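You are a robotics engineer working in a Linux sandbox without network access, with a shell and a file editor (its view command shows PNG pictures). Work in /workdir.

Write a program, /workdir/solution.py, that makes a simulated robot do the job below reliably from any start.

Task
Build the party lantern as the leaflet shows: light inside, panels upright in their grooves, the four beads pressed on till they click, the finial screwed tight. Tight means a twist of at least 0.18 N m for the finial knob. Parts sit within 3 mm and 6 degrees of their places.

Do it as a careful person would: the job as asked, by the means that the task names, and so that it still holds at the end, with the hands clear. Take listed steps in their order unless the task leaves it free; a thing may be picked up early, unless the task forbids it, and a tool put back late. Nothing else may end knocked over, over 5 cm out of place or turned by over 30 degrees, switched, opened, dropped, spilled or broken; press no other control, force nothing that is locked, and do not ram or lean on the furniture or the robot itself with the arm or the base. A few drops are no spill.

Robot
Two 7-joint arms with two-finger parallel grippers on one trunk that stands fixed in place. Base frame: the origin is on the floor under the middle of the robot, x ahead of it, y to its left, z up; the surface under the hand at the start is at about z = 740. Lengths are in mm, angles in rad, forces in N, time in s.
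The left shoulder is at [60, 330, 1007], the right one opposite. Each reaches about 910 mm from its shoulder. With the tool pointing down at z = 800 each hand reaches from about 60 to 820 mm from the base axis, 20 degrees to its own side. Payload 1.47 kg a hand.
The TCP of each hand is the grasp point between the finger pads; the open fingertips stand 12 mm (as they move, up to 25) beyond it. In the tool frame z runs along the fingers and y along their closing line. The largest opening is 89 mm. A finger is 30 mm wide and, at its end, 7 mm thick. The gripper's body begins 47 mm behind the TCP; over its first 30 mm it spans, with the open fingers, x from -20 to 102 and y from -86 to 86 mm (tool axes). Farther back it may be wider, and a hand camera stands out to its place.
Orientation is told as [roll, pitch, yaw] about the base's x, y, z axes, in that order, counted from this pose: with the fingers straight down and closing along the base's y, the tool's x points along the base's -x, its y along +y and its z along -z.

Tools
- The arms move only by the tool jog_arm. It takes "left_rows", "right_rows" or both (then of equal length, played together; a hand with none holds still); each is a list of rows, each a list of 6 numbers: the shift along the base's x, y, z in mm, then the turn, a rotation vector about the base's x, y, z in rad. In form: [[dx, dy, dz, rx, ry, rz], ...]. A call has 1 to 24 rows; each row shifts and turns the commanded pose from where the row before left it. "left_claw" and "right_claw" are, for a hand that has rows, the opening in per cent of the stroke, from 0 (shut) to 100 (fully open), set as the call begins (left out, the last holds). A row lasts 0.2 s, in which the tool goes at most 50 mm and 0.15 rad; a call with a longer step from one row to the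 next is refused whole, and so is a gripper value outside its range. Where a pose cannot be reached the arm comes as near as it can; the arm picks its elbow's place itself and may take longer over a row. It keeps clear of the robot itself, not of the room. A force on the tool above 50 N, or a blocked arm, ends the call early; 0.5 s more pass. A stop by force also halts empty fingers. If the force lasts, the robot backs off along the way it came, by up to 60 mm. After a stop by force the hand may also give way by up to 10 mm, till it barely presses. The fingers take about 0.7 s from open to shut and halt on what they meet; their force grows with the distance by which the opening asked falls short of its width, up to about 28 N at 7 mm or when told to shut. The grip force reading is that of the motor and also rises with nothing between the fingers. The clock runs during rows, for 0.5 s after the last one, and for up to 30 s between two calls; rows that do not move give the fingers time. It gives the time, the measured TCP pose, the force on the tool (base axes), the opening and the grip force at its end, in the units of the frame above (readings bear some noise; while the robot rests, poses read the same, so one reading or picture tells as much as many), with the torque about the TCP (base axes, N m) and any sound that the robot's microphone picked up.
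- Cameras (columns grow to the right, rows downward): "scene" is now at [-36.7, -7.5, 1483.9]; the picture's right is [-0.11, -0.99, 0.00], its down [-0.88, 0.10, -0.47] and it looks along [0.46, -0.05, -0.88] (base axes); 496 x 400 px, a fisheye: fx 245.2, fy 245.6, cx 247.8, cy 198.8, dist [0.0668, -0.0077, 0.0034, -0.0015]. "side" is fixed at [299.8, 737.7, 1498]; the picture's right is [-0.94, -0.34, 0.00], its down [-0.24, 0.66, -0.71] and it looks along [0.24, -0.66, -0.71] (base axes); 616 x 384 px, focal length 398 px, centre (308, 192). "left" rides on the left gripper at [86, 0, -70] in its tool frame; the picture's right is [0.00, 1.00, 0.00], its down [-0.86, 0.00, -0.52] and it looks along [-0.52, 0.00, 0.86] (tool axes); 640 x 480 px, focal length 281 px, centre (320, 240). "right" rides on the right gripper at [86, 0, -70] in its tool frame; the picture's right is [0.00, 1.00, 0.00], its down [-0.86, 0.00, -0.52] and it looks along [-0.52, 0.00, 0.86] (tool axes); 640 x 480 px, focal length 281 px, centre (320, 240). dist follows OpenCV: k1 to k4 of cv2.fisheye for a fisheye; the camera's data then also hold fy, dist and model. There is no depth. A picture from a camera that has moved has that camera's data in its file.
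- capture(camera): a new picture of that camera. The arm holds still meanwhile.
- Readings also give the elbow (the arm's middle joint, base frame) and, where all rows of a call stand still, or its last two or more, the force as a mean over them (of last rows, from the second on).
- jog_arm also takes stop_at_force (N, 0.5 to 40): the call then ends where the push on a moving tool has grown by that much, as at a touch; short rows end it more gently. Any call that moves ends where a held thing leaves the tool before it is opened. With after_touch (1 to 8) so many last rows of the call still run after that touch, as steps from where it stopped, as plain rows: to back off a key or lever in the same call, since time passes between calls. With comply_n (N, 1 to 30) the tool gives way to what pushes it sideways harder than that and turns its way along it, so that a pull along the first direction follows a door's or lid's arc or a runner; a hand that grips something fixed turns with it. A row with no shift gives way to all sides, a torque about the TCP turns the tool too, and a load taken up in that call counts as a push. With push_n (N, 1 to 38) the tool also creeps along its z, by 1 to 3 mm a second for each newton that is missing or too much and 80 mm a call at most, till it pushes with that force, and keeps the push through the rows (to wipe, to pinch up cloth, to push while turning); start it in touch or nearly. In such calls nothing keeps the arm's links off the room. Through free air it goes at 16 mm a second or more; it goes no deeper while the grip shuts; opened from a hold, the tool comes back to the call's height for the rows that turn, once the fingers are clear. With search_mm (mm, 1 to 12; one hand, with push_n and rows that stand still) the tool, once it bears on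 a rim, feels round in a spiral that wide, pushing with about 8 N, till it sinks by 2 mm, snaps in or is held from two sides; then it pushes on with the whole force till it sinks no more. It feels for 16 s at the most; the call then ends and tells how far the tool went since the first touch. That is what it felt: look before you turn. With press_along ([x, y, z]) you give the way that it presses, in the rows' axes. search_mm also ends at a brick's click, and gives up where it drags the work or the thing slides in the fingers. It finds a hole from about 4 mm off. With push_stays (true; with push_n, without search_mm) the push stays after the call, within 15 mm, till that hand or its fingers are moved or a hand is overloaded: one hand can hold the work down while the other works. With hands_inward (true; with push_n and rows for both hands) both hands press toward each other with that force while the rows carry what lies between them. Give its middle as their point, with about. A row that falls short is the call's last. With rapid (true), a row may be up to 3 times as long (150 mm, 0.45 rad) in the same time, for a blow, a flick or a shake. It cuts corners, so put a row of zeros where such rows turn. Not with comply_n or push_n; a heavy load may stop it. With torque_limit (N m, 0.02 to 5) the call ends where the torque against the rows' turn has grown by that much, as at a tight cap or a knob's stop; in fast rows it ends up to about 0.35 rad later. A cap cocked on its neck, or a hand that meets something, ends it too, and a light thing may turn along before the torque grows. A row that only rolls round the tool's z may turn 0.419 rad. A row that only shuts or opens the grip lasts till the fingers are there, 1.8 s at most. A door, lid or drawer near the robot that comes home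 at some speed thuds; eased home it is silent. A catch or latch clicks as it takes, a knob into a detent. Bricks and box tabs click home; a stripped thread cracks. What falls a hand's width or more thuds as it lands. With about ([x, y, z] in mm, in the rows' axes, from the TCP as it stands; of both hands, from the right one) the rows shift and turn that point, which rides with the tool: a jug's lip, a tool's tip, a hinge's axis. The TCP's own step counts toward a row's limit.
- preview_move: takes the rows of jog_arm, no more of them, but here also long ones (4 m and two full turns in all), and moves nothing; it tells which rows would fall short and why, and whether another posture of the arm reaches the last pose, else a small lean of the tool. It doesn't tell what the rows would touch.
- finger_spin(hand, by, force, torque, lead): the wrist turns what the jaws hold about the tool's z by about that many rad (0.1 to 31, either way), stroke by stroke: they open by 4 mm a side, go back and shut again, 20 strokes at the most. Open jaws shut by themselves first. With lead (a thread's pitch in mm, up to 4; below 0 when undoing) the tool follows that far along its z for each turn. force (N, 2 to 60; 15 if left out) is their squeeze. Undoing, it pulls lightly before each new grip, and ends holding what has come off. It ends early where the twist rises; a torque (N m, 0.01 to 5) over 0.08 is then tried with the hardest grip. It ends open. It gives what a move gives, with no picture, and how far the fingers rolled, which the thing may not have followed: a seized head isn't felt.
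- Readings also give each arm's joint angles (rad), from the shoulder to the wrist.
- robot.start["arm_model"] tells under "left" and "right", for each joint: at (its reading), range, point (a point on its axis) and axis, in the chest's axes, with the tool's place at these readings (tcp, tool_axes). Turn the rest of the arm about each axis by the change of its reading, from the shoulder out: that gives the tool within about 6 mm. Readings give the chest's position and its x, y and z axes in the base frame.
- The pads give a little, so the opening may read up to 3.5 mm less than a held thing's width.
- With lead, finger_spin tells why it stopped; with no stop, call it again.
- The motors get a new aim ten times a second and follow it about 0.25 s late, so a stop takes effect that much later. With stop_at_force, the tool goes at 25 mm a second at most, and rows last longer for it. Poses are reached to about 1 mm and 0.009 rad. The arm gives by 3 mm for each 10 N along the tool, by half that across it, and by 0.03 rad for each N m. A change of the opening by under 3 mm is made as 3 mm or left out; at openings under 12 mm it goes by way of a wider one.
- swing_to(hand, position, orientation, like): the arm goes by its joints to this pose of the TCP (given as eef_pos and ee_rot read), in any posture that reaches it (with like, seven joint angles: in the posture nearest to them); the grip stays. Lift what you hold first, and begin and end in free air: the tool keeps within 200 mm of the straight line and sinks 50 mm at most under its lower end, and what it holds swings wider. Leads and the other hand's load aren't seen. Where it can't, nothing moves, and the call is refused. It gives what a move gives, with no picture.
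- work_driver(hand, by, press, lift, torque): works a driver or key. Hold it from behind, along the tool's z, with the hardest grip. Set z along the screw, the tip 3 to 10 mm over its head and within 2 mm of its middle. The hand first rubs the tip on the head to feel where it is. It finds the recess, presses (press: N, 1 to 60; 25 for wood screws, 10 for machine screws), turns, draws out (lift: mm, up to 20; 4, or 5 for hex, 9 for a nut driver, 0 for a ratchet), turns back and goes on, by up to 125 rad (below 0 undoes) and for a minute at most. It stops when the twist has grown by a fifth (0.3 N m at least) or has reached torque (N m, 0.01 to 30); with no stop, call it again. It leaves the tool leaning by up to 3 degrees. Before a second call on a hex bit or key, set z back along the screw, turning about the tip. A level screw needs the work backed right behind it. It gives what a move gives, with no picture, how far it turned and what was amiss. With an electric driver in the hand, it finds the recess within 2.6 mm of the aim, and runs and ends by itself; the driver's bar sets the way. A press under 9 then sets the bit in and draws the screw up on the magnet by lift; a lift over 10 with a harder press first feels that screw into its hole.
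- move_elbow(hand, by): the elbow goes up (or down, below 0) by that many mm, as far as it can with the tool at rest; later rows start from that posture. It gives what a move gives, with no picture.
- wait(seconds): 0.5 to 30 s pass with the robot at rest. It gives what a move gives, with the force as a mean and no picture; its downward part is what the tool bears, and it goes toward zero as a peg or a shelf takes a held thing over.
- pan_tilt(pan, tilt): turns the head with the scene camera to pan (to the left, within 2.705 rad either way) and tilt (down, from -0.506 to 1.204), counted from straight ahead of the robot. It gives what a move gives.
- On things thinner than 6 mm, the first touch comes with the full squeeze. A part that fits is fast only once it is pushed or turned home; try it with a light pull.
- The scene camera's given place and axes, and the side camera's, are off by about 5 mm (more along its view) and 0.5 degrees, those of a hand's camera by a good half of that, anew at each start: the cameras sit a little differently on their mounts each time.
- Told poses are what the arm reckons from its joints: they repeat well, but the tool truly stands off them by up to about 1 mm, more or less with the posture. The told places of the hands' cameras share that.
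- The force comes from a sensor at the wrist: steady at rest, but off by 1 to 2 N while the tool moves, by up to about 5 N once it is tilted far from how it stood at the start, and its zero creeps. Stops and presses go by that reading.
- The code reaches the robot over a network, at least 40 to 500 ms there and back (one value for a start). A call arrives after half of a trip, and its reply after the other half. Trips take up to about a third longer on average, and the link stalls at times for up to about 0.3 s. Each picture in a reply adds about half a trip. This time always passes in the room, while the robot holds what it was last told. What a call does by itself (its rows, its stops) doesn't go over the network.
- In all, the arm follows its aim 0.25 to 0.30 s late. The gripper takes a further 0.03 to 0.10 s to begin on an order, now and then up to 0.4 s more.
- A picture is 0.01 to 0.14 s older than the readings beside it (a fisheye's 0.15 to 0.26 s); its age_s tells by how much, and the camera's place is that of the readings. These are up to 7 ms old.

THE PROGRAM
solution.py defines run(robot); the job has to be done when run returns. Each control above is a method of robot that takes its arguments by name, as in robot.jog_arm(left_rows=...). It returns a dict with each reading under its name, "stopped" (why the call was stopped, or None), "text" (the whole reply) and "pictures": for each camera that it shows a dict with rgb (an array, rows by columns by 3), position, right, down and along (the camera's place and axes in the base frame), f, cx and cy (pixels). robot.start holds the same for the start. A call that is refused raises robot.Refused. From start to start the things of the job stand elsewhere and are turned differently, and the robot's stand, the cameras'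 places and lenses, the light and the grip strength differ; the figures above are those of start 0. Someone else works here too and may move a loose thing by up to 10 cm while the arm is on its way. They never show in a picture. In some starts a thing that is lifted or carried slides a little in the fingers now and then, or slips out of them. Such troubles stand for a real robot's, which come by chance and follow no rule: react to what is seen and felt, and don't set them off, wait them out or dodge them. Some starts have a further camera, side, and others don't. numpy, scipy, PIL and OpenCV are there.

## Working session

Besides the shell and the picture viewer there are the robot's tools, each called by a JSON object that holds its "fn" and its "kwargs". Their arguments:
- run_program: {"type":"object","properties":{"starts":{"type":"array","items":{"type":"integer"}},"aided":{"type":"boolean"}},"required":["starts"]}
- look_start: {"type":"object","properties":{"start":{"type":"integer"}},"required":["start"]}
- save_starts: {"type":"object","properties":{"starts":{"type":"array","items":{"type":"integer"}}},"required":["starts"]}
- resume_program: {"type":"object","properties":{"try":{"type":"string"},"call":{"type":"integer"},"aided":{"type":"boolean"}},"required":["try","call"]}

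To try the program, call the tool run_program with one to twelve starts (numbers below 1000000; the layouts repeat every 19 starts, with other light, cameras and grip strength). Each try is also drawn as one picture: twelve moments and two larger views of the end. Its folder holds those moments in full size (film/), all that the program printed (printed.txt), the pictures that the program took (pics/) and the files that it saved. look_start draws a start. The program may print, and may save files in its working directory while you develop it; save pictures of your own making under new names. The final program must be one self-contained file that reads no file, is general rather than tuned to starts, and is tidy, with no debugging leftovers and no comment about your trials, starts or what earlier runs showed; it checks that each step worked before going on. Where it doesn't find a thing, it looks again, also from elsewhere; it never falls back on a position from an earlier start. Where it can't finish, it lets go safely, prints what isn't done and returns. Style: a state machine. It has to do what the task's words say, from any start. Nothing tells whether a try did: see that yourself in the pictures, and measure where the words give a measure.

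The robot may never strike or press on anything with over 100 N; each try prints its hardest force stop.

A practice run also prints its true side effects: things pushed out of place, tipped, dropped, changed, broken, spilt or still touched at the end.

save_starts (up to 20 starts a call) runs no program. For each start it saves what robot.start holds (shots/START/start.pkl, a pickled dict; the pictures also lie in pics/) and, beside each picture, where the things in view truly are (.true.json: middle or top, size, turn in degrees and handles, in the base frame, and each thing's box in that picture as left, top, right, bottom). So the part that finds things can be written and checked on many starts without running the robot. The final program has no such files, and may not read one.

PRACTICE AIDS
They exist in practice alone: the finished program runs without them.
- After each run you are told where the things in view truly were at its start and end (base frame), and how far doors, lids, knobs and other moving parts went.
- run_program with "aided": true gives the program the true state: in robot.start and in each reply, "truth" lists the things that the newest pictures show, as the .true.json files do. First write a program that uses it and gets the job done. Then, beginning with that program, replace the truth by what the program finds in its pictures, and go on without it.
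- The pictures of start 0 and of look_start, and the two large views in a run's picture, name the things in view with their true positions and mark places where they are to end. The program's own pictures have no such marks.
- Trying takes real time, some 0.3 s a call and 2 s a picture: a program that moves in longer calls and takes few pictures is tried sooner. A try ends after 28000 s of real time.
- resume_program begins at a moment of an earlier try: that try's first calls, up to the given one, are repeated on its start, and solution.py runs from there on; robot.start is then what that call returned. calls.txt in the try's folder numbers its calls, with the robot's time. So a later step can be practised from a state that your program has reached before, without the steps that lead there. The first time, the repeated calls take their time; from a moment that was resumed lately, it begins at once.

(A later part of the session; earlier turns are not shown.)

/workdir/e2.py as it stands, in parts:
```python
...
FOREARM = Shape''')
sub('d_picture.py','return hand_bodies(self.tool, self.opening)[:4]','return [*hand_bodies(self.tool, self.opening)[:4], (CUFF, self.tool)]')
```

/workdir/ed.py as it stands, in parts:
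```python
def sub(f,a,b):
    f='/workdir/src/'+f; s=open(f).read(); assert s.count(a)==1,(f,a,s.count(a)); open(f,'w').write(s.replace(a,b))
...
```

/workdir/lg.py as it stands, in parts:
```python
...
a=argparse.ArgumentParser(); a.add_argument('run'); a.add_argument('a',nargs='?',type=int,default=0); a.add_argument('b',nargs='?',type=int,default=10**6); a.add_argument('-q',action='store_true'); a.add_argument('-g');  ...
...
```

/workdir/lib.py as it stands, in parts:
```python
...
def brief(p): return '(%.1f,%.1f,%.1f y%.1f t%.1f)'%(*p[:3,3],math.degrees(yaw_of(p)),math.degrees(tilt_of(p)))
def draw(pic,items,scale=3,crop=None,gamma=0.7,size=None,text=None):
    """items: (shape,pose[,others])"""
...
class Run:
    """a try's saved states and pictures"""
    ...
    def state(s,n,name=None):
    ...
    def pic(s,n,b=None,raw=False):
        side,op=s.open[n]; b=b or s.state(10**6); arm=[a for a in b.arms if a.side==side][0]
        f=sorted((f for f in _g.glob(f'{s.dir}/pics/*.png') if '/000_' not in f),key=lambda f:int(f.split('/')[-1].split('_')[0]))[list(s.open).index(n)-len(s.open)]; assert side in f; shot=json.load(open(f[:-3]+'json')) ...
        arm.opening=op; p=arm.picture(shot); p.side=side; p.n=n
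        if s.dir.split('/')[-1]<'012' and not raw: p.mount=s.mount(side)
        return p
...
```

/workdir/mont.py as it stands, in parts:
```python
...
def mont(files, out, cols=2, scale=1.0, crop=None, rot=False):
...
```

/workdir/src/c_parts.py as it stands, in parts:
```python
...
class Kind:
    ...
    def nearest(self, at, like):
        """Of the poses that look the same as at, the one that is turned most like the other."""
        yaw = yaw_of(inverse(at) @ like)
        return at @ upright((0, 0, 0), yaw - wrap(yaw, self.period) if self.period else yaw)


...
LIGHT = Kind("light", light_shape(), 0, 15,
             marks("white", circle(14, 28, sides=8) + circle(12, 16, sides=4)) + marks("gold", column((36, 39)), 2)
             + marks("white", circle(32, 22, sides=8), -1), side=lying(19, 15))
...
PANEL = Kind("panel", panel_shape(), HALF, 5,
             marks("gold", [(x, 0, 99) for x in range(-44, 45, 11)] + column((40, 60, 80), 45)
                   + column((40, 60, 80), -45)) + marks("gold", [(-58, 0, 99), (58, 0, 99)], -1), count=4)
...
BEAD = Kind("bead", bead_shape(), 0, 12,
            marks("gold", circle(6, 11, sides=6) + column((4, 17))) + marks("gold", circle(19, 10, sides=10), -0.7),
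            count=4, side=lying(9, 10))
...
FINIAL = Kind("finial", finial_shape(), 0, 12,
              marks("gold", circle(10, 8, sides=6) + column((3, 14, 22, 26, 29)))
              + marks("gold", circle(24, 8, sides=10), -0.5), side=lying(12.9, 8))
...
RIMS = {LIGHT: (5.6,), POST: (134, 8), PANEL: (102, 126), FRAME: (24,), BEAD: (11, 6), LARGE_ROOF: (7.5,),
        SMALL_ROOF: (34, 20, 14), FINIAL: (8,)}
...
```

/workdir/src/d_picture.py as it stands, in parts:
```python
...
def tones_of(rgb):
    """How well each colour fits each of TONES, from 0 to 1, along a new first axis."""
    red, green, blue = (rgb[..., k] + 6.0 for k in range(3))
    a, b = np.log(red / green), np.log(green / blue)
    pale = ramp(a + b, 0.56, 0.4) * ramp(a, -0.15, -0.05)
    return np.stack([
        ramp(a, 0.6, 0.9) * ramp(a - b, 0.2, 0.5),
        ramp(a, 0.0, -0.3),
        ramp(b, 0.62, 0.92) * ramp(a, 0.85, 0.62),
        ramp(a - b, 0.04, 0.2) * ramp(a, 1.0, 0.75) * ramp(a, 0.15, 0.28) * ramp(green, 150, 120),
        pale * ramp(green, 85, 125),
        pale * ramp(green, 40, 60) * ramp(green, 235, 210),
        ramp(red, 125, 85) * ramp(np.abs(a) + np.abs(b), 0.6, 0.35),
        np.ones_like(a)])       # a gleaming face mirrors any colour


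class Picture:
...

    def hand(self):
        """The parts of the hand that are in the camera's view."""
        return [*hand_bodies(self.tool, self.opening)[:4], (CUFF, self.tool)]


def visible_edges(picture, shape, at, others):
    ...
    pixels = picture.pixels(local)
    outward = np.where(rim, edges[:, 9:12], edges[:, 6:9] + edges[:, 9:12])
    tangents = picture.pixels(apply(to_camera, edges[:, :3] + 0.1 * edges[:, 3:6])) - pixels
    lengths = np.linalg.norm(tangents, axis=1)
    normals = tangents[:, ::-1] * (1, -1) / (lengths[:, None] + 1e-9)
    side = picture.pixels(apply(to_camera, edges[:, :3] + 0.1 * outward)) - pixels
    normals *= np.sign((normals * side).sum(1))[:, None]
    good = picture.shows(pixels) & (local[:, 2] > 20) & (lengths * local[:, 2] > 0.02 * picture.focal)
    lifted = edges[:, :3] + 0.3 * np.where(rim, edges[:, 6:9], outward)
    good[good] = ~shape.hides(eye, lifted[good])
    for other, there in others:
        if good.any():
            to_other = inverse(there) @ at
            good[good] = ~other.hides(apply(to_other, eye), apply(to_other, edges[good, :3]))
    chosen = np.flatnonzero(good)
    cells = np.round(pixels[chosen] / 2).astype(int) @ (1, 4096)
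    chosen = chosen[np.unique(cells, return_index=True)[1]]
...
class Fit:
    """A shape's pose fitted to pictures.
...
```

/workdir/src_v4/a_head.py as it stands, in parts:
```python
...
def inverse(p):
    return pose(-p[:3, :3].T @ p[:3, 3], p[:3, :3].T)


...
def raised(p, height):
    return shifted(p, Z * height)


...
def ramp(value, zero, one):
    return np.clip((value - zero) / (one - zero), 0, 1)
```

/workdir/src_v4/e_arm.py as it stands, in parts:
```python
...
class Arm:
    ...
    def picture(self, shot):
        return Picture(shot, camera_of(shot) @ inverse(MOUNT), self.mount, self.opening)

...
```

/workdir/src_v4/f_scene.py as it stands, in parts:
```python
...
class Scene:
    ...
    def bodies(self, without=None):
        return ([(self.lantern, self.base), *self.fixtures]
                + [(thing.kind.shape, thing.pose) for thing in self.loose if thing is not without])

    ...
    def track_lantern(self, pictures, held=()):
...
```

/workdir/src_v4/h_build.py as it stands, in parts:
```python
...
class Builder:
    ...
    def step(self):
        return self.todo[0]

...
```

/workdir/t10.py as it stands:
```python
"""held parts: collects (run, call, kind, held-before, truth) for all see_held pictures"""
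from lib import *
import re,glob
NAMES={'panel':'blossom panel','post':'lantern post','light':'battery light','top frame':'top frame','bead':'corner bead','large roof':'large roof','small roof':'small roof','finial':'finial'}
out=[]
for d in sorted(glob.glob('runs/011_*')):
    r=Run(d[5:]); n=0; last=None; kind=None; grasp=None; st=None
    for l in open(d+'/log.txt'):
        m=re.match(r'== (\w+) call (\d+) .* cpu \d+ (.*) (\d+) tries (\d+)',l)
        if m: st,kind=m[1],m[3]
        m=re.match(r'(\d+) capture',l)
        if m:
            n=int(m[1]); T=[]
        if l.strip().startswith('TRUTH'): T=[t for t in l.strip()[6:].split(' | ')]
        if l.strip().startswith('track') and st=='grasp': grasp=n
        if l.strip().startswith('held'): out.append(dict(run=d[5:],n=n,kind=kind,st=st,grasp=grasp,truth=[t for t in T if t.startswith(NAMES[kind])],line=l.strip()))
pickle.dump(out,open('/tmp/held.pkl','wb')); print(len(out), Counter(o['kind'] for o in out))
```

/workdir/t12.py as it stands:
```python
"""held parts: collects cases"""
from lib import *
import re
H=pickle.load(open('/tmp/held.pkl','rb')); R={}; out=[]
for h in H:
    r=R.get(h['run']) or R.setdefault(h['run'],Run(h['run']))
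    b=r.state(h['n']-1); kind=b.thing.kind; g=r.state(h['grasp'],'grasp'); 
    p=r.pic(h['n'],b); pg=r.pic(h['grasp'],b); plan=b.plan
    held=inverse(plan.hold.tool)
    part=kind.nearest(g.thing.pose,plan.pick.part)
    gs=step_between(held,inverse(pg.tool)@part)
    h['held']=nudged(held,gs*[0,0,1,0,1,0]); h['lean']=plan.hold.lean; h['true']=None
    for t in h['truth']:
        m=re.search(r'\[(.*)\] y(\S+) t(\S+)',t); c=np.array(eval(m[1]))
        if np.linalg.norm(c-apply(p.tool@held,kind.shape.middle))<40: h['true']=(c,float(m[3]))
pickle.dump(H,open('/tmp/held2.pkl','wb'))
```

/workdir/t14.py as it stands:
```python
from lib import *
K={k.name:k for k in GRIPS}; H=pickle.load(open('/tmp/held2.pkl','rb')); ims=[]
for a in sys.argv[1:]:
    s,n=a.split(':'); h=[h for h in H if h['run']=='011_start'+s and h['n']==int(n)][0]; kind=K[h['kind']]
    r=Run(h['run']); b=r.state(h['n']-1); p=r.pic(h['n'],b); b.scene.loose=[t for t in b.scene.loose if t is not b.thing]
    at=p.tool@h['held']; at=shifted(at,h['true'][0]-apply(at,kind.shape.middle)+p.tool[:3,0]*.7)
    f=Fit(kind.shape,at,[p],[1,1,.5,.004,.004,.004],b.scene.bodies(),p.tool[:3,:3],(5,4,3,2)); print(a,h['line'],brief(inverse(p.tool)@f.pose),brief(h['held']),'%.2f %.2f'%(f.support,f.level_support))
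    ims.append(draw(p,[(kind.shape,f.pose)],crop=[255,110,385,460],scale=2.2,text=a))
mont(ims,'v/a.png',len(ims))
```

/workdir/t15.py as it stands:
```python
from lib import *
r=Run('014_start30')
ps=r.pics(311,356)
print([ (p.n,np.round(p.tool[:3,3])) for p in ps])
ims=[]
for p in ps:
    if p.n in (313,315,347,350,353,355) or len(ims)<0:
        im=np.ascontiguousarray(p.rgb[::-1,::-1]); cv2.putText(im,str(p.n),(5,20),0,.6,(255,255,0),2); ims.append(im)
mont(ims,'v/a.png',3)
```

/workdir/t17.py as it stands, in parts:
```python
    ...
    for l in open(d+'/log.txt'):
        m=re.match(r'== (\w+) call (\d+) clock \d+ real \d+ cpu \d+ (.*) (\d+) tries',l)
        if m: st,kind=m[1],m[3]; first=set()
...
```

```bash
cd /workdir && python3 lg.py 017_start24 0 210 -g '==|checked|track|inspected|found|calib|TROUBLE|candidate' -w 140 | cut -c1-140 | head -120
```

```text
# 017_start24
0 == begin call 0 clock 0 real 0 cpu 1 light 17 tries 0
0 == measure call 0 clock 0 real 1 cpu 1 light 17 tries 0
8  calibrated left (364.7,-12.9,748.0 y-0.2 t0.0) 0.06 [0.053 1.8 -3.5 -3.7 1.1 1.4]
8  TROUBLE the views of the base don't agree
8 == recover call 8 clock 16 real 43 cpu 2 light 17 tries 1
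9 == choose call 9 clock 18 real 46 cpu 2 light 17 tries 1
9 == measure call 9 clock 18 real 46 cpu 2 light 17 tries 1
15  calibrated left (364.3,-13.5,748.3 y-0.2 t0.0) 0.83 [0.091 1.6 -3.4 -4.3 -0.207 0.189]
19 == choose call 19 clock 34 real 80 cpu 3 light 17 tries 1
19 == measure call 19 clock 34 real 80 cpu 3 light 17 tries 1
27  calibrated right (364.9,-12.8,748.7 y-0.2 t0.1) 0.86 [1.4 0.998 -0.222 3.6 2.2 0.44]
31 == choose call 31 clock 55 real 125 cpu 4 light 17 tries 1
31 == take_stock call 31 clock 55 real 125 cpu 4 light 17 tries 1
31  candidate large roof (309.6,-244.5,749.0 y0.0 t0.0) (313.4,-244.2,749.0 y0.0 t0.0) 0.91 1387 0.88
31  candidate large roof (321.6,-236.5,749.0 y0.0 t0.0) (313.4,-244.2,749.0 y0.0 t0.0) 0.91 1387 0.88
31  candidate large roof (321.6,-252.5,749.0 y7.5 t0.0) (313.4,-244.2,749.0 y0.0 t0.0) 0.91 1386 0.88
31  candidate large roof (297.6,-264.5,749.0 y45.0 t0.0) (299.6,-262.1,749.0 y44.5 t0.0) 0.11 1251 0.55
31  candidate large roof (309.6,-228.5,749.0 y75.0 t0.0) (313.4,-244.2,749.0 y90.0 t0.0) 0.91 1386 0.88
31  found large roof (313.4,-244.2,749.0 y0.0 t0.0) 0.91
31  candidate top frame (473.6,-232.5,749.0 y0.0 t0.0) (478.2,-234.1,749.0 y0.1 t0.0) 0.92 1405 0.86
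31  candidate top frame (485.6,-224.5,749.0 y7.5 t0.0) (478.2,-234.1,749.0 y0.1 t0.0) 0.92 1405 0.86
31  candidate top frame (465.6,-220.5,749.0 y75.0 t0.0) (478.2,-234.1,749.0 y90.1 t0.0) 0.92 1405 0.85
31  candidate top frame (485.6,-240.5,749.0 y7.5 t0.0) (478.2,-234.1,749.0 y0.1 t0.0) 0.92 1404 0.86
31  candidate top frame (473.6,-208.5,749.0 y0.0 t0.0) (478.1,-214.3,749.0 y-0.1 t0.0) 0.41 1497 0.53
31  found top frame (478.2,-234.1,749.0 y0.1 t0.0) 0.92
31  candidate small roof (693.6,-372.5,740.0 y22.5 t0.0) (698.1,-379.0,740.0 y13.6 t0.0) 0.64 134 0.66
31  candidate small roof (701.6,-384.5,740.0 y22.5 t0.0) (698.1,-379.1,740.0 y13.6 t0.0) 0.63 135 0.66
31  candidate small roof (717.6,51.5,740.0 y0.0 t0.0) (714.7,52.6,740.0 y-13.5 t0.0) 0.20 63 0.35
31  candidate small roof (693.6,-356.5,740.0 y67.5 t0.0) (698.8,-367.0,740.0 y49.9 t0.0) 0.19 137 0.44
31  candidate small roof (705.6,-364.5,740.0 y60.0 t0.0) (697.9,-376.1,740.0 y22.5 t0.0) 0.40 136 0.71
31  found small roof (698.1,-379.0,740.0 y13.6 t0.0) 0.64
31  candidate light (225.6,-384.5,740.0 y0.0 t0.0) (232.5,-387.1,747.6 y-6.2 t20.5) 0.56 355 0.25
31  candidate light (626.1,-45.4,759.0 y60.0 t90.0) (626.2,-48.1,771.8 y72.2 t67.3) 0.41 213 0.14
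31  candidate light (610.6,-44.5,759.0 y0.0 t90.0) (611.7,-39.3,759.0 y-0.4 t90.0) 0.20 258 0.30
31  candidate bead (297.6,159.5,749.0 y0.0 t0.0) (298.1,160.9,749.0 y-4.0 t0.0) 0.85 291 0.89
31  candidate bead (265.6,171.5,749.0 y0.0 t0.0) (266.1,171.8,749.0 y3.4 t0.0) 0.83 251 0.87
31  candidate bead (225.6,235.5,740.0 y0.0 t0.0) (227.1,234.7,740.0 y169.7 t0.0) 0.69 224 0.79
31  candidate bead (393.6,143.5,749.0 y0.0 t0.0) (394.9,145.9,749.0 y-2.1 t0.0) 0.74 253 0.93
31  candidate finial (413.6,-358.5,758.0 y-90.0 t90.0) (419.1,-370.5,761.9 y136.2 t90.0) 0.66 121 0.85
31  candidate finial (401.6,-352.5,749.0 y0.0 t0.0) (419.1,-370.5,761.9 y136.1 t90.0) 0.66 120 0.85
31  candidate bead (309.0,-213.5,758.0 y30.0 t90.0) (322.9,-222.9,758.0 y113.1 t90.0) 0.40 17 0.19
31  candidate bead (374.6,198.9,758.0 y120.0 t90.0) (374.1,198.8,758.0 y119.7 t90.0) 0.05 14 0.00
31  found bead (298.1,160.9,749.0 y-4.0 t0.0) 0.85
31  found bead (266.1,171.8,749.0 y3.4 t0.0) 0.83
31  found bead (394.9,145.9,749.0 y-2.1 t0.0) 0.74
31  found bead (227.1,234.7,740.0 y169.7 t0.0) 0.69
31  found finial (419.1,-370.5,761.9 y136.2 t90.0) 0.66
31 == choose call 31 clock 55 real 300 cpu 44 light 17 tries 0
31 == search call 31 clock 55 real 300 cpu 44 light 17 tries 0
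33  candidate light (223.3,-386.1,740.0 y0.0 t0.0) (231.3,-385.1,747.3 y-0.9 t16.8) 0.54 118 0.66
33  candidate light (87.3,-538.1,740.0 y0.0 t0.0) (87.9,-539.0,740.0 y62.9 t0.0) 0.09 61 0.23
33  candidate light (239.3,-394.1,740.0 y0.0 t0.0) (228.6,-390.0,749.0 y-67.6 t0.0) 0.28 118 0.45
33  candidate light (179.3,-502.1,740.0 y0.0 t0.0) (181.6,-501.2,740.0 y1.8 t0.0) 0.15 133 0.29
33  candidate light (198.3,-366.6,759.0 y-30.0 t90.0) (193.9,-366.3,759.0 y-28.5 t90.0) 0.15 107 0.34
33  found light (231.3,-385.1,747.3 y-0.9 t16.8) 0.54
33 == choose call 33 clock 87 real 356 cpu 44 light 17 tries 0
33 == inspect call 33 clock 87 real 356 cpu 44 light 17 tries 0
37  candidate light (221.7,-388.7,740.0 y0.0 t0.0) (232.4,-387.9,747.9 y-2.0 t20.2) 0.70 277 0.66
37  candidate light (206.2,-359.7,759.0 y-60.0 t90.0) (209.1,-357.5,759.0 y-62.2 t90.0) 0.11 253 0.38
37  candidate light (231.3,-385.1,747.3 y-0.9 t16.8) (232.4,-387.8,747.9 y0.8 t20.3) 0.70 275 0.61
37  inspected light (232.4,-387.9,747.9 y-2.0 t20.2) 0.70 0.66 headroom 1.30
37 == choose call 37 clock 93 real 375 cpu 45 light 17 tries 0
61 == approach call 61 clock 104 real 490 cpu 64 light 17 tries 0
63  track light (232.7,-387.4,747.9 y-0.7 t20.2) 0.65 133 moved 0.56
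63 == grasp call 63 clock 123 real 497 cpu 64 light 17 tries 1
66  track light (233.0,-387.8,747.7 y-1.3 t20.2) 0.59 121 moved 0.55
70 == carry call 70 clock 132 real 526 cpu 64 light 17 tries 1
72 == set_down call 72 clock 138 real 542 cpu 64 light 17 tries 1
77 == choose call 77 clock 144 real 566 cpu 64 light 17 tries 1
77 == inspect call 77 clock 144 real 566 cpu 64 light 17 tries 1
81  candidate light (500.9,-373.5,749.0 y0.0 t0.0) (501.5,-373.6,749.0 y4.9 t0.0) 0.55 277 0.73
81  candidate light (469.9,-373.5,768.0 y0.0 t90.0) (478.6,-380.2,768.0 y15.7 t90.0) 0.09 215 0.35
81  candidate light (500.9,-373.5,749.0 y-150.2 t0.0) (501.5,-373.6,749.0 y-145.0 t0.0) 0.55 277 0.68
81  inspected light (501.5,-373.6,749.0 y4.9 t0.0) 0.55 0.73 headroom 0.00
81 == choose call 81 clock 150 real 581 cpu 65 light 17 tries 1
83 == approach call 83 clock 150 real 584 cpu 66 light 17 tries 1
85  track light (501.6,-373.1,749.2 y4.0 t0.0) 0.66 137 moved 0.52
85 == grasp call 85 clock 152 real 589 cpu 66 light 17 tries 2
88  track light (501.3,-372.4,749.3 y3.7 t0.0) 0.70 139 moved 0.73
92 == carry call 92 clock 161 real 622 cpu 66 light 17 tries 2
94 == line_up call 94 clock 167 real 639 cpu 66 light 17 tries 2
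95 == seat call 95 clock 167 real 641 cpu 66 light 17 tries 2
96 == release call 96 clock 174 real 668 cpu 66 light 17 tries 2
98 == check call 98 clock 177 real 678 cpu 66 light 17 tries 2
99  checked (-0.5,-0.6,1.8 y-0.0 t0.1) 0.50 116
101  checked (-0.7,-0.2,1.1 y0.0 t0.1) 0.63 105
101 == choose call 101 clock 181 real 693 cpu 66 light 17 tries 3
101 == inspect call 101 clock 181 real 693 cpu 66 light 17 tries 3
105  candidate light (369.3,-16.3,749.0 y0.0 t0.0) (368.8,-12.9,749.0 y0.9 t0.0) 0.19 188 0.70
105  candidate light (353.3,-16.3,749.0 y0.0 t0.0) (349.1,-14.6,749.0 y-1.7 t0.0) 0.09 194 0.42
105  candidate light (365.2,-12.1,770.0 y179.8 t0.4) (365.6,-12.9,770.7 y177.8 t2.2) 0.52 229 0.82
105  inspected light (365.6,-12.9,770.7 y177.8 t2.2) 0.52 0.82 headroom 20.93
105 == choose call 105 clock 188 real 710 cpu 67 light 17 tries 3
107 == approach call 107 clock 188 real 716 cpu 68 light 17 tries 3
109  track light (365.6,-12.8,770.8 y179.0 t2.2) 0.49 117 moved 0.03
109 == grasp call 109 clock 191 real 719 cpu 68 light 17 tries 4
112  track light (365.4,-13.3,770.5 y-178.0 t2.2) 0.48 114 moved 0.52
116 == carry call 116 clock 200 real 746 cpu 68 light 17 tries 4
118 == line_up call 118 clock 203 real 756 cpu 68 light 17 tries 4
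120 == seat call 120 clock 204 real 761 cpu 69 light 17 tries 4
121 == release call 121 clock 212 real 785 cpu 69 light 17 tries 4
123 == check call 123 clock 214 real 796 cpu 69 light 17 tries 4
124  checked (-0.6,-0.4,2.2 y0.0 t0.1) 0.45 120
126  checked (-0.7,-0.2,2.0 y-0.0 t0.0) 0.49 104
126 == choose call 126 clock 218 real 808 cpu 69 light 17 tries 5
126 == inspect call 126 clock 218 real 808 cpu 69 light 17 tries 5
130  candidate light (365.2,-12.3,749.0 y0.0 t0.0) (368.0,-12.0,749.0 y15.9 t0.0) 0.17 190 0.85
130  candidate light (373.2,-24.3,749.0 y0.0 t0.0) (366.8,-28.6,749.0 y93.7 t0.0) 0.14 188 0.42
130  candidate light (365.2,-12.4,770.5 y179.7 t0.2) (365.7,-12.7,770.9 y178.5 t2.1) 0.45 225 0.82
130  inspected light (365.7,-12.7,770.9 y178.5 t2.1) 0.45 0.82 headroom 21.15
130 == choose call 130 clock 225 real 822 cpu 70 light 17 tries 5
132 == approach call 132 clock 225 real 828 cpu 72 light 17 tries 5
134  track light (365.8,-13.0,771.0 y179.2 t2.1) 0.41 117 moved 0.29
134 == choose call 134 clock 230 real 831 cpu 72 light 17 tries 6
134 == search call 134 clock 230 real 831 cpu 72 light 17 tries 6
136  candidate light (365.5,-7.9,749.0 y0.0 t0.0) (367.4,-12.3,749.0 y-5.0 t0.0) 0.20 87 0.70
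136  candidate light (130.5,-135.9,759.0 y0.0 t90.0) (134.7,-134.6,759.0 y-2.3 t90.0) 0.23 49 0.74
136  candidate light (174.5,-124.4,759.0 y-150.0 t90.0) (163.2,-126.9,759.0 y-157.8 t90.0) 0.38 22 -0.32
136  candidate light (357.5,-19.9,749.0 y0.0 t0.0) (352.6,-14.5,749.0 y0.7 t0.0) 0.18 88 0.58
```

```bash
cd /workdir && cat > t18.py <<'EOF'
from lib import *
r=Run('017_start24'); ims=[]
for n in (99,101,124):
    b=r.state(n,'check'); p=r.pic(n); place=b.scene.base@b.step.place
    f=Fit(LIGHT.shape,place,[p],[.5,.5,3,.01,.01,.02],b.scene.bodies(b.thing))
    ims.append(draw(p,[(LIGHT.shape,f.pose,b.scene.bodies(b.thing))],size=420,gamma=1,text='%d %.2f'%(n,f.support)))
ns=[n for n in r.open if n>690]; print(ns)
for n in [n for n in ns if any(k[1]=='check' and 0<n-k[0]<=3 for k in r.S)][:3]:
    b=r.state(n,'check'); p=r.pic(n); place=b.scene.base@b.step.place
    if b.step.kind is not FINIAL: continue
    f=Fit(FINIAL.shape,place,[p],[.5,.5,3,.01,.01,.02],b.scene.bodies(b.thing))
    ims.append(draw(p,[(FINIAL.shape,f.pose,b.scene.bodies(b.thing))],size=420,gamma=1,text='%d %.2f'%(n,f.support)))
ims.append(np.ascontiguousarray(r.pic(99).rgb.astype('u1')[::-1,::-1][30:450,110:530]))
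mont(ims,'v/a.png',3)
EOF
python3 t18.py
```

```text
[692, 695, 699, 702, 706, 708, 710, 712, 714, 716, 718, 725, 729, 731, 733, 735, 737, 739, 741, 748]
```

View /workdir/v/a.png

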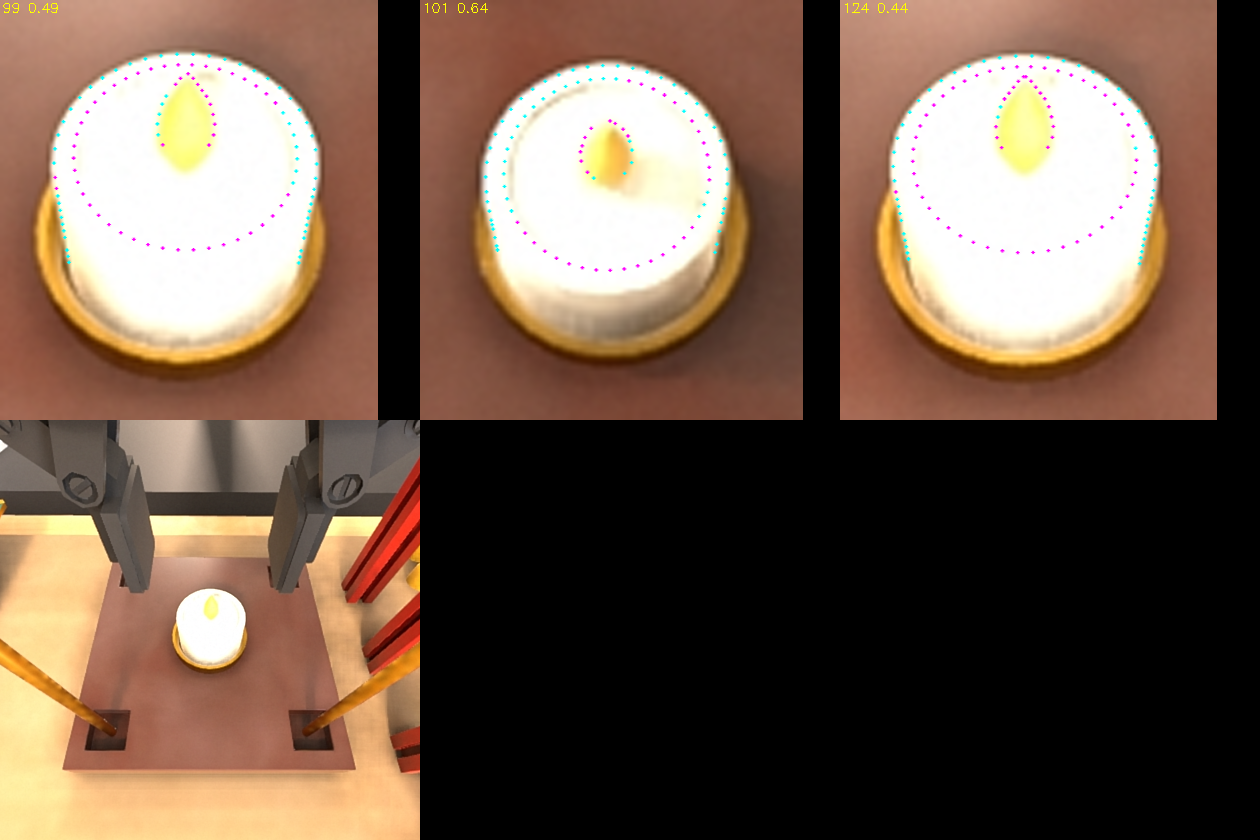

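```bash
cd /workdir && python3 lg.py 017_start24 640 760 -g '==|checked|track|inspected|found|TROUBLE|lantern|spun' -w 130 | grep -v candidate | cut -c1-130 | head -70; cat > t18.py <<'EOF'
from lib import *
r=Run('017_start24'); ims=[]
for k in r.S:
    if k[1]!='check' or k[0]<640: continue
    b=r.state(k[0],'check')
    if b.step.kind is not FINIAL: continue
    for n in [n for n in r.open if 0<n-k[0]<=3]:
        p=r.pic(n); place=b.scene.base@b.step.place
        f=Fit(FINIAL.shape,place,[p],[.5,.5,3,.01,.01,.02],b.scene.bodies(b.thing))
        ims.append(draw(p,[(FINIAL.shape,f.pose,b.scene.bodies(b.thing))],size=420,gamma=1,text='%d %.2f'%(n,f.support)))
mont(ims,'v/a.png',3)
EOF
python3 t18.py
```

```text
# 017_start24
640  track finial (419.5,-372.9,762.2 y132.7 t86.2) 0.64 82 moved 0.40
640 == grasp call 640 clock 1179 real 5858 cpu 151 finial 1 tries 1
643  track finial (419.6,-372.5,762.4 y135.8 t86.2) 0.49 98 moved 0.42
647 == carry call 647 clock 1187 real 5889 cpu 151 finial 1 tries 1
649 == set_down call 649 clock 1193 real 5916 cpu 151 finial 1 tries 1
654 == choose call 654 clock 1199 real 5948 cpu 152 finial 1 tries 1
654 == inspect call 654 clock 1199 real 5948 cpu 152 finial 1 tries 1
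658  inspected finial (430.4,-318.0,749.0 y4.4 t0.0) 0.61 0.81 headroom 0.00
658 == choose call 658 clock 1206 real 5971 cpu 155 finial 1 tries 1
660 == approach call 660 clock 1206 real 5979 cpu 155 finial 1 tries 1
662  track finial (430.5,-317.0,749.0 y4.8 t0.0) 0.76 76 moved 0.98
662 == grasp call 662 clock 1211 real 5984 cpu 155 finial 1 tries 2
665  track finial (430.2,-317.4,749.3 y5.7 t0.0) 0.64 88 moved 0.45
669 == carry call 669 clock 1219 real 6026 cpu 155 finial 1 tries 2
671 == line_up call 671 clock 1224 real 6053 cpu 155 finial 1 tries 2
672  lantern (348.5,-3.5,749.0 y6.6 t0.2) 0.89 446
673 == seat call 673 clock 1226 real 6061 cpu 155 finial 1 tries 2
674 == screw call 674 clock 1228 real 6084 cpu 155 finial 1 tries 2
675  spun 6.20 [0.6 0 0.7]
676  spun 3.91 [0.6 -0.4 0.6]
677  spun 4.72 [0.6 -0.2 0.5]
677 == tighten call 677 clock 1385 real 7322 cpu 156 finial 1 tries 2
679 == release call 679 clock 1388 real 7349 cpu 156 finial 1 tries 2
681 == check call 681 clock 1390 real 7357 cpu 156 finial 1 tries 2
682  lantern (348.4,-3.3,749.1 y5.3 t0.2) 0.72 469
682  checked (0.1,0.4,-0.0 y0.0 t0.2) 0.49 76
684  lantern (348.2,-4.3,749.6 y5.3 t0.3) 0.77 446
684  checked (0.2,0.7,1.2 y-0.1 t0.2) 0.43 75
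684 == choose call 684 clock 1395 real 7367 cpu 157 finial 1 tries 3
684 == inspect call 684 clock 1395 real 7367 cpu 157 finial 1 tries 3
688  inspected finial (348.4,-3.1,977.8 y-118.9 t1.7) 0.55 0.73 headroom 228.54
688 == choose call 688 clock 1401 real 7388 cpu 158 finial 1 tries 3
690 == approach call 690 clock 1401 real 7392 cpu 158 finial 1 tries 3
692  track finial (348.5,-3.2,977.8 y-118.9 t1.7) 0.51 75 moved 0.09
692 == grasp call 692 clock 1405 real 7399 cpu 158 finial 1 tries 4
695  track finial (348.2,-3.2,978.1 y-118.5 t1.7) 0.72 87 moved 0.26
699 == carry call 699 clock 1413 real 7433 cpu 158 finial 1 tries 4
701 == line_up call 701 clock 1416 real 7447 cpu 158 finial 1 tries 4
702  lantern (350.2,-3.4,749.5 y6.6 t0.0) 0.41 450
702  find lantern (346.0,-7.9,764.0 y8.9 t1.1) 0.71 (349.3,-27.9,764.0 y9.1 t1.3) 0.25 (360.7,-28.5,747.1 y-36.8 t0.2) 0.08 (354.0
702  lantern (347.3,-5.5,750.9 y8.9 t0.3) 0.27 449
702 == relocate call 702 clock 1416 real 7450 cpu 160 finial 1 tries 5
706  find lantern (552.6,-178.1,747.8 y17.5 t0.1) 0.06 (572.8,-189.8,749.1 y57.5 t0.1) 0.06 (615.3,-106.5,749.5 y-26.9 t0.0) 0.04 
708  find lantern
710  find lantern (567.6,-189.6,747.6 y21.8 t0.0) 0.03 (580.8,-182.2,747.1 y24.1 t0.0) 0.04 (508.9,-210.4,749.7 y16.9 t0.2) 0.06 (
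712  find lantern
714  find lantern (618.9,-214.2,751.4 y6.6 t0.2) 0.05 (662.7,-174.4,748.2 y-14.7 t0.2) 0.07 (618.2,-176.9,739.5 y-14.8 t0.7) 0.07
716  find lantern
718  find lantern (534.7,-223.9,748.6 y31.8 t0.0) 0.03 (533.4,-190.1,751.5 y60.4 t0.1) 0.03 (513.4,-216.7,750.9 y-8.8 t0.2) 0.01 (
718  TROUBLE the lantern is not in view
718 == recover call 718 clock 1450 real 7644 cpu 163 finial 1 tries 9
719 == carry call 719 clock 1453 real 7656 cpu 163 finial 1 tries 9
724 == line_up call 724 clock 1468 real 7745 cpu 163 finial 1 tries 9
725  lantern (348.8,-6.3,750.2 y9.6 t0.2) 0.33 448
725  find lantern (344.9,-13.3,763.2 y8.9 t1.3) 0.67 (348.4,-33.6,763.3 y8.8 t0.5) 0.30 (358.8,-8.8,749.9 y-2.3 t0.6) 0.17 (352.3,
725  lantern (345.5,-13.8,749.1 y6.9 t0.1) 0.24 451
725 == relocate call 725 clock 1468 real 7747 cpu 164 finial 1 tries 10
729  find lantern (552.9,-186.8,748.7 y35.5 t0.0) 0.02 (558.2,-163.8,748.5 y-6.5 t0.1) 0.04 (618.5,-106.9,747.6 y-8.1 t0.1) 0.03
731  find lantern
733  find lantern (582.8,-167.2,750.0 y43.3 t0.1) 0.02 (584.1,-139.1,749.1 y-27.3 t0.1) 0.03 (579.6,-145.0,751.2 y-27.3 t0.1) 0.03
735  find lantern
737  find lantern (661.7,-165.5,748.2 y27.9 t0.0) 0.04 (632.3,-179.7,748.3 y47.1 t0.1) 0.05
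739  find lantern
741  find lantern
741  TROUBLE the lantern is not in view
741 == recover call 741 clock 1500 real 7942 cpu 167 finial 1 tries 14
742 == take_back call 742 clock 1503 real 7953 cpu 167 finial 1 tries 14
742 == carry call 742 clock 1503 real 7953 cpu 167 finial 1 tries 14
747 == set_down call 747 clock 1517 real 8039 cpu 167 finial 1 tries 14
```

View /workdir/v/a.png

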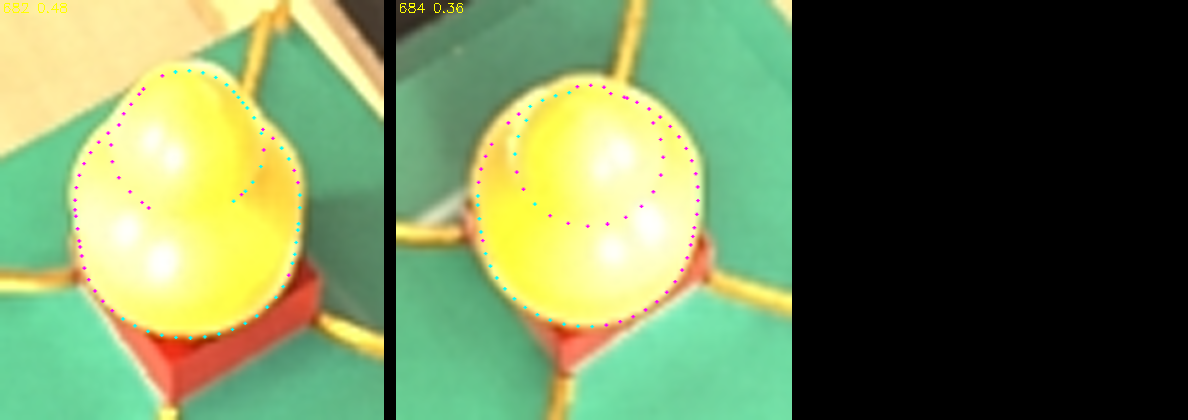

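```bash
cd /workdir && ls runs | sed 's/_start.*//' | uniq -c | tr '\n' ' '; echo; for r in runs/*_start*; do [ -f $r/log.txt ] && awk -v r=${r#runs/} '/^== /{st=$2; c=$4; k=$0; sub(/.*cpu [0-9]+ /,"",k); sub(/ tries.*/,"",k)} /TROUBLE.*(left the tool|left the fingers)/{print r, st, c, k} /^ +slid/{}' $r/log.txt; done; echo; for r in runs/01[2-7]_start*; do awk -v r=${r#runs/} '/^== /{st=$2; k=$0; sub(/.*cpu [0-9]+ /,"",k); sub(/ tries.*/,"",k)} /^ +slid/{s=s" ["k"]"} END{print r, s}' $r/log.txt; done | cut -c1-150
```

```text
      1 002       1 003       3 004       1 005       3 006       1 007       1 008       1 009       3 010      12 011       1 012       1 013      12 014       1 015       1 016      12 017 
011_start10 carry 229 panel 10
011_start11 grasp 62 post 16
011_start13 carry 265 top frame 8
011_start16 grasp 231 top frame 8
014_start30 carry 307 bead 5
014_start31 carry 382 large roof 3
014_start32 carry 267 bead 6
017_start26 relocate 286 top frame 8
017_start35 carry 224 top frame 8
017_start48 carry 348 bead 4

012_start7 
013_start0 
014_start19  [panel 11] [panel 9]
014_start20 
014_start21  [post 15] [panel 11] [panel 9]
014_start22  [post 14] [panel 9]
014_start23  [bead 4]
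014_start25 
014_start28  [panel 12] [panel 11] [panel 9] [finial 1]
014_start29  [panel 12]
014_start30  [post 15] [top frame 8]
014_start31  [panel 10] [panel 9]
014_start32  [panel 9] [panel 9]
014_start34  [panel 12] [panel 11] [panel 9]
015_start20 
016_start20 
017_start24  [panel 10] [panel 10] [panel 10] [panel 10] [panel 9] [panel 9] [finial 1] [finial 1]
017_start26  [top frame 8]
017_start27 
017_start33  [panel 10]
017_start35 
017_start36  [panel 12] [panel 9] [small roof 2]
017_start37  [panel 11] [panel 10]
017_start39  [panel 9]
017_start48  [top frame 8]
017_start49  [panel 9]
017_start51  [panel 9] [finial 1]
017_start53  [panel 9]
```

```bash
cd /workdir && cat ed.py && cat > e1.py <<'EOF'
from ed import *
# burnt-out pictures
sub('d_picture','''        ramp(b, 0.62, 0.92) * ramp(a, 0.85, 0.62),
''','''        np.maximum(ramp(b, 0.62, 0.92) * ramp(a, 0.85, 0.62), ramp(green, 252, 260) * ramp(b, 0.22, 0.42)),
''')
sub('d_picture','''    def hand(self):
''','''    def burnt_out(self, pixels):
        columns, rows = np.clip(pixels, 0, self.size - 1).round().astype(int).T
        return self.rgb[rows, columns, :2].min(1) > 248

    def hand(self):
''')
sub('d_picture','''    lifted = edges[:, :3] + 0.3''','''    good &= ~(picture.burnt_out(pixels + 3 * normals) & picture.burnt_out(pixels - 3 * normals))
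    lifted = edges[:, :3] + 0.3''')
EOF
python3 e1.py && cat > t18.py <<'EOF'
from lib import *
r=Run('017_start24'); ims=[]
for k in r.S:
    if k[1]!='check': continue
    b=r.state(k[0],'check'); K=b.step.kind
    if K not in (LIGHT,FINIAL): continue
    for n in [n for n in r.open if 0<n-k[0]<=3]:
        p=r.pic(n); place=b.scene.base@b.step.place
        f=Fit(K.shape,place,[p],[.5,.5,3,.01,.01,.02],b.scene.bodies(b.thing)); print(n,K.name,'%.2f'%f.support,f.count,brief(inverse(place)@f.pose))
        ims.append(draw(p,[(K.shape,f.pose,b.scene.bodies(b.thing))],size=300,gamma=1,text='%d %.2f'%(n,f.support)))
mont(ims,'v/a.png',4)
EOF
python3 t18.py; ls t*.py; head -5 t6.py t7.py t9.py t10.py t12.py t13.py t14.py t15.py | grep -E '==>|"""'
```

```text
def sub(f,a,b):
    f='/workdir/src/'+f; s=open(f).read(); assert s.count(a)==1,(f,a,s.count(a)); open(f,'w').write(s.replace(a,b))
def between(f,a,z,b):
    """replaces from a up to (not including) z"""
    f='/workdir/src/'+f; s=open(f).read(); assert s.count(a)==1,(f,a,s.count(a)); i=s.index(a); j=s.index(z,i+1) if z else len(s); open(f,'w').write(s[:i]+b+s[j:])
t1.py
t10.py
t11.py
t12.py
t13.py
t14.py
t15.py
t16.py
t17.py
t18.py
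t2.py
t3.py
t4.py
t5.py
t6.py
t7.py
t8.py
t9.py
t_cal.py
t_plan.py
t_run.py
tt.py
tt2.py
==> t6.py <==
==> t7.py <==
==> t9.py <==
==> t10.py <==
"""held parts: collects (run, call, kind, held-before, truth) for all see_held pictures"""
==> t12.py <==
"""held parts: collects cases"""
==> t13.py <==
"""held parts: plain and disturbed"""
==> t14.py <==
==> t15.py <==Traceback (most recent call last):
  File "/workdir/e1.py", line 3, in <module>
    sub('d_picture','''        ramp(b, 0.62, 0.92) * ramp(a, 0.85, 0.62),
    ~~~^^^^^^^^^^^^^^^^^^^^^^^^^^^^^^^^^^^^^^^^^^^^^^^^^^^^^^^^^^^^^^^^^^
    ''','''        np.maximum(ramp(b, 0.62, 0.92) * ramp(a, 0.85, 0.62), ramp(green, 252, 260) * ramp(b, 0.22, 0.42)),
    ^^^^^^^^^^^^^^^^^^^^^^^^^^^^^^^^^^^^^^^^^^^^^^^^^^^^^^^^^^^^^^^^^^^^^^^^^^^^^^^^^^^^^^^^^^^^^^^^^^^^^^^^^^^^^^^^^^
    ''')
    ^^^^
  File "/workdir/ed.py", line 2, in sub
    f='/workdir/src/'+f; s=open(f).read(); assert s.count(a)==1,(f,a,s.count(a)); open(f,'w').write(s.replace(a,b))
                           ~~~~^^^
FileNotFoundError: [Errno 2] No such file or directory: '/workdir/src/d_picture'
```

```bash
cd /workdir && sed -i "s#f='/workdir/src/'+f;#f='/workdir/src/'+f.replace('.py','')+'.py';#" ed.py && python3 e1.py && python3 t18.py && cat > t19.py <<'EOF'
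"""tracks and checks, refitted with the present sources"""
from lib import *
import glob,re,collections
D=collections.defaultdict(list)
for d in sorted(sum((glob.glob('runs/'+g) for g in sys.argv[1:]),[])):
    r=Run(d[5:]); n=0; st=None
    for l in open(d+'/log.txt'):
        m=re.match(r'(\d+) ',l)
        if m: n=int(m[1])
        m=re.match(r'== (\w+) call (\d+)',l)
        if m: st=(int(m[2]),m[1]); first=True
        m=re.match(r'\s+(checked|track [a-z ]+) \(.*?\) ([\d.]+) (\d+)',l)
        if m and first:
            first=False; b=r.state(*st); K=b.thing.kind
            if K not in (LIGHT,FINIAL,BEAD,PANEL): continue
            p=r.pic(n,b)
            if m[1]=='checked':
                b.scene.track_lantern([p]); place=K.nearest(b.scene.base@b.step.place,b.thing.pose)
                f=max((Fit(K.shape,raised(place,h),[p],[.5,.5,3,.01,.01,.02],b.scene.bodies(b.thing)) for h in (0,*RIMS[K])),key=lambda f:f.support)
            else: f=Fit(K.shape,b.thing.pose,[p],[3,3,.4,.001,.001,.1],b.scene.bodies(b.thing))
            D[(st[1],K.name)].append((f.support,float(m[2]),f.count,int(m[3]),d[5:].replace('_start','/')+':%d'%n))
for k in sorted(D):
    v=sorted(D[k]); print('%-9s %-7s n%3d med %.2f (was %.2f) low:'%(*k,len(v),np.median([x[0] for x in v]),np.median([x[1] for x in v])),' '.join('%.2f<%.2f n%d<%d %s'%x for x in v[:4]))
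    v.sort(key=lambda x:x[0]-x[1]); print('      worst change',' '.join('%.2f<%.2f n%d<%d %s'%x for x in v[:2]))
EOF
time python3 t19.py '017_*'
```

```text
approach  bead    n 54 med 0.84 (was 0.84) low: 0.62<0.62 n58<58 017/49:272 0.67<0.63 n57<59 017/24:508 0.70<0.70 n58<58 017/26:414 0.71<0.71 n59<59 017/51:303
      worst change 0.82<0.82 n57<57 017/49:402 0.88<0.88 n60<60 017/48:361
approach  finial  n 25 med 0.78 (was 0.78) low: 0.61<0.64 n83<82 017/24:640 0.68<0.65 n78<78 017/27:412 0.69<0.69 n85<85 017/33:403 0.69<0.51 n69<75 017/24:692
      worst change 0.61<0.64 n83<82 017/24:640 0.69<0.69 n85<85 017/33:403
approach  light   n 17 med 0.84 (was 0.84) low: 0.69<0.41 n63<117 017/24:134 0.71<0.49 n63<117 017/24:109 0.78<0.66 n95<137 017/24:85 0.80<0.80 n138<138 017/27:32
      worst change 0.90<0.90 n116<116 017/24:207 0.83<0.83 n136<136 017/27:45
approach  panel   n 50 med 0.83 (was 0.83) low: 0.62<0.62 n150<150 017/27:185 0.62<0.62 n228<228 017/48:136 0.72<0.72 n200<200 017/49:149 0.77<0.77 n143<143 017/26:126
      worst change 0.81<0.81 n146<146 017/27:206 0.82<0.82 n204<204 017/35:172
check     bead    n 48 med 0.93 (was 0.93) low: 0.81<0.81 n51<51 017/36:317 0.82<0.81 n52<52 017/37:335 0.82<0.82 n51<51 017/26:382 0.83<0.81 n34<34 017/39:339
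      worst change 0.94<0.94 n52<52 017/53:329 0.81<0.81 n51<51 017/36:317
check     finial  n 12 med 0.79 (was 0.77) low: 0.66<0.65 n73<75 017/37:466 0.66<0.63 n71<72 017/49:522 0.70<0.49 n72<76 017/24:682 0.72<0.72 n74<74 017/35:464
      worst change 0.76<0.76 n77<77 017/51:464 0.81<0.81 n77<77 017/33:450
check     light   n 14 med 0.90 (was 0.90) low: 0.79<0.84 n81<113 017/36:47 0.79<0.45 n61<120 017/24:124 0.80<0.50 n60<116 017/24:99 0.87<0.88 n107<116 017/49:45
      worst change 0.79<0.84 n81<113 017/36:47 0.87<0.88 n107<116 017/49:45
check     panel   n 49 med 0.98 (was 0.98) low: 0.63<0.13 n153<63 017/24:397 0.75<0.75 n149<149 017/48:201 0.78<0.78 n101<101 017/48:155 0.79<0.79 n145<145 017/26:146
      worst change 0.98<0.98 n152<152 017/53:164 0.98<0.98 n153<153 017/49:167
grasp     bead    n 52 med 0.80 (was 0.81) low: 0.62<0.62 n30<30 017/35:289 0.62<0.62 n39<39 017/37:344 0.63<0.63 n65<65 017/24:567 0.63<0.63 n64<64 017/26:417
      worst change 0.81<0.81 n65<65 017/24:511 0.63<0.63 n65<65 017/24:567
grasp     finial  n 25 med 0.63 (was 0.63) low: 0.47<0.47 n77<77 017/49:480 0.49<0.49 n98<98 017/24:643 0.53<0.53 n89<89 017/36:415 0.53<0.53 n75<75 017/53:417
      worst change 0.74<0.74 n90<90 017/37:449 0.76<0.76 n87<87 017/36:440
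grasp     light   n 16 med 0.67 (was 0.66) low: 0.15<0.12 n130<141 017/27:35 0.52<0.52 n115<115 017/24:210 0.55<0.55 n138<138 017/35:31 0.57<0.57 n139<139 017/27:48
      worst change 0.75<0.75 n139<139 017/37:31 0.87<0.87 n135<135 017/26:35
grasp     panel   n 49 med 0.68 (was 0.68) low: 0.43<0.43 n248<248 017/48:139 0.49<0.44 n233<277 017/24:347 0.53<0.51 n268<289 017/27:188 0.55<0.52 n247<289 017/24:435
      worst change 0.57<0.60 n256<274 017/33:197 0.56<0.57 n253<273 017/27:209
real	0m41.130s
user	0m40.591s
sys	0m0.460s
```

```bash
cd /workdir && cat > t18.py <<'EOF'
from lib import *
r=Run('017_start24'); b=r.state(396,'check'); p=r.pic(397,b); K=PANEL; ims=[]
print(b.scene.track_lantern([p]), brief(b.scene.base)); place=K.nearest(b.scene.base@b.step.place,b.thing.pose)
for h in (0,102,126):
    f=Fit(K.shape,raised(place,h),[p],[.5,.5,3,.01,.01,.02],b.scene.bodies(b.thing)); print(h,'%.2f %.2f'%(f.support,f.level_support),f.count,brief(inverse(place)@f.pose))
    if h==0: ims.append(draw(p,[(K.shape,f.pose,b.scene.bodies(b.thing))],crop=[120,100,520,480],size=600,gamma=1))
r=Run('017_start27'); b=r.state(33,'grasp'); p=r.pic(35,b)
ims.append(draw(p,[(LIGHT.shape,b.thing.pose)],size=600,gamma=1))
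mont(ims,'v/a.png',2)
EOF
python3 t18.py
```

```text
False (354.4,-5.0,748.5 y9.0 t0.0)
0 0.63 0.43 153 (0.3,0.0,3.8 y0.5 t1.1)
102 0.15 0.03 174 (0.4,-1.0,99.2 y2.6 t0.6)
126 0.27 0.17 149 (-0.1,-0.8,123.9 y2.1 t0.4)
```

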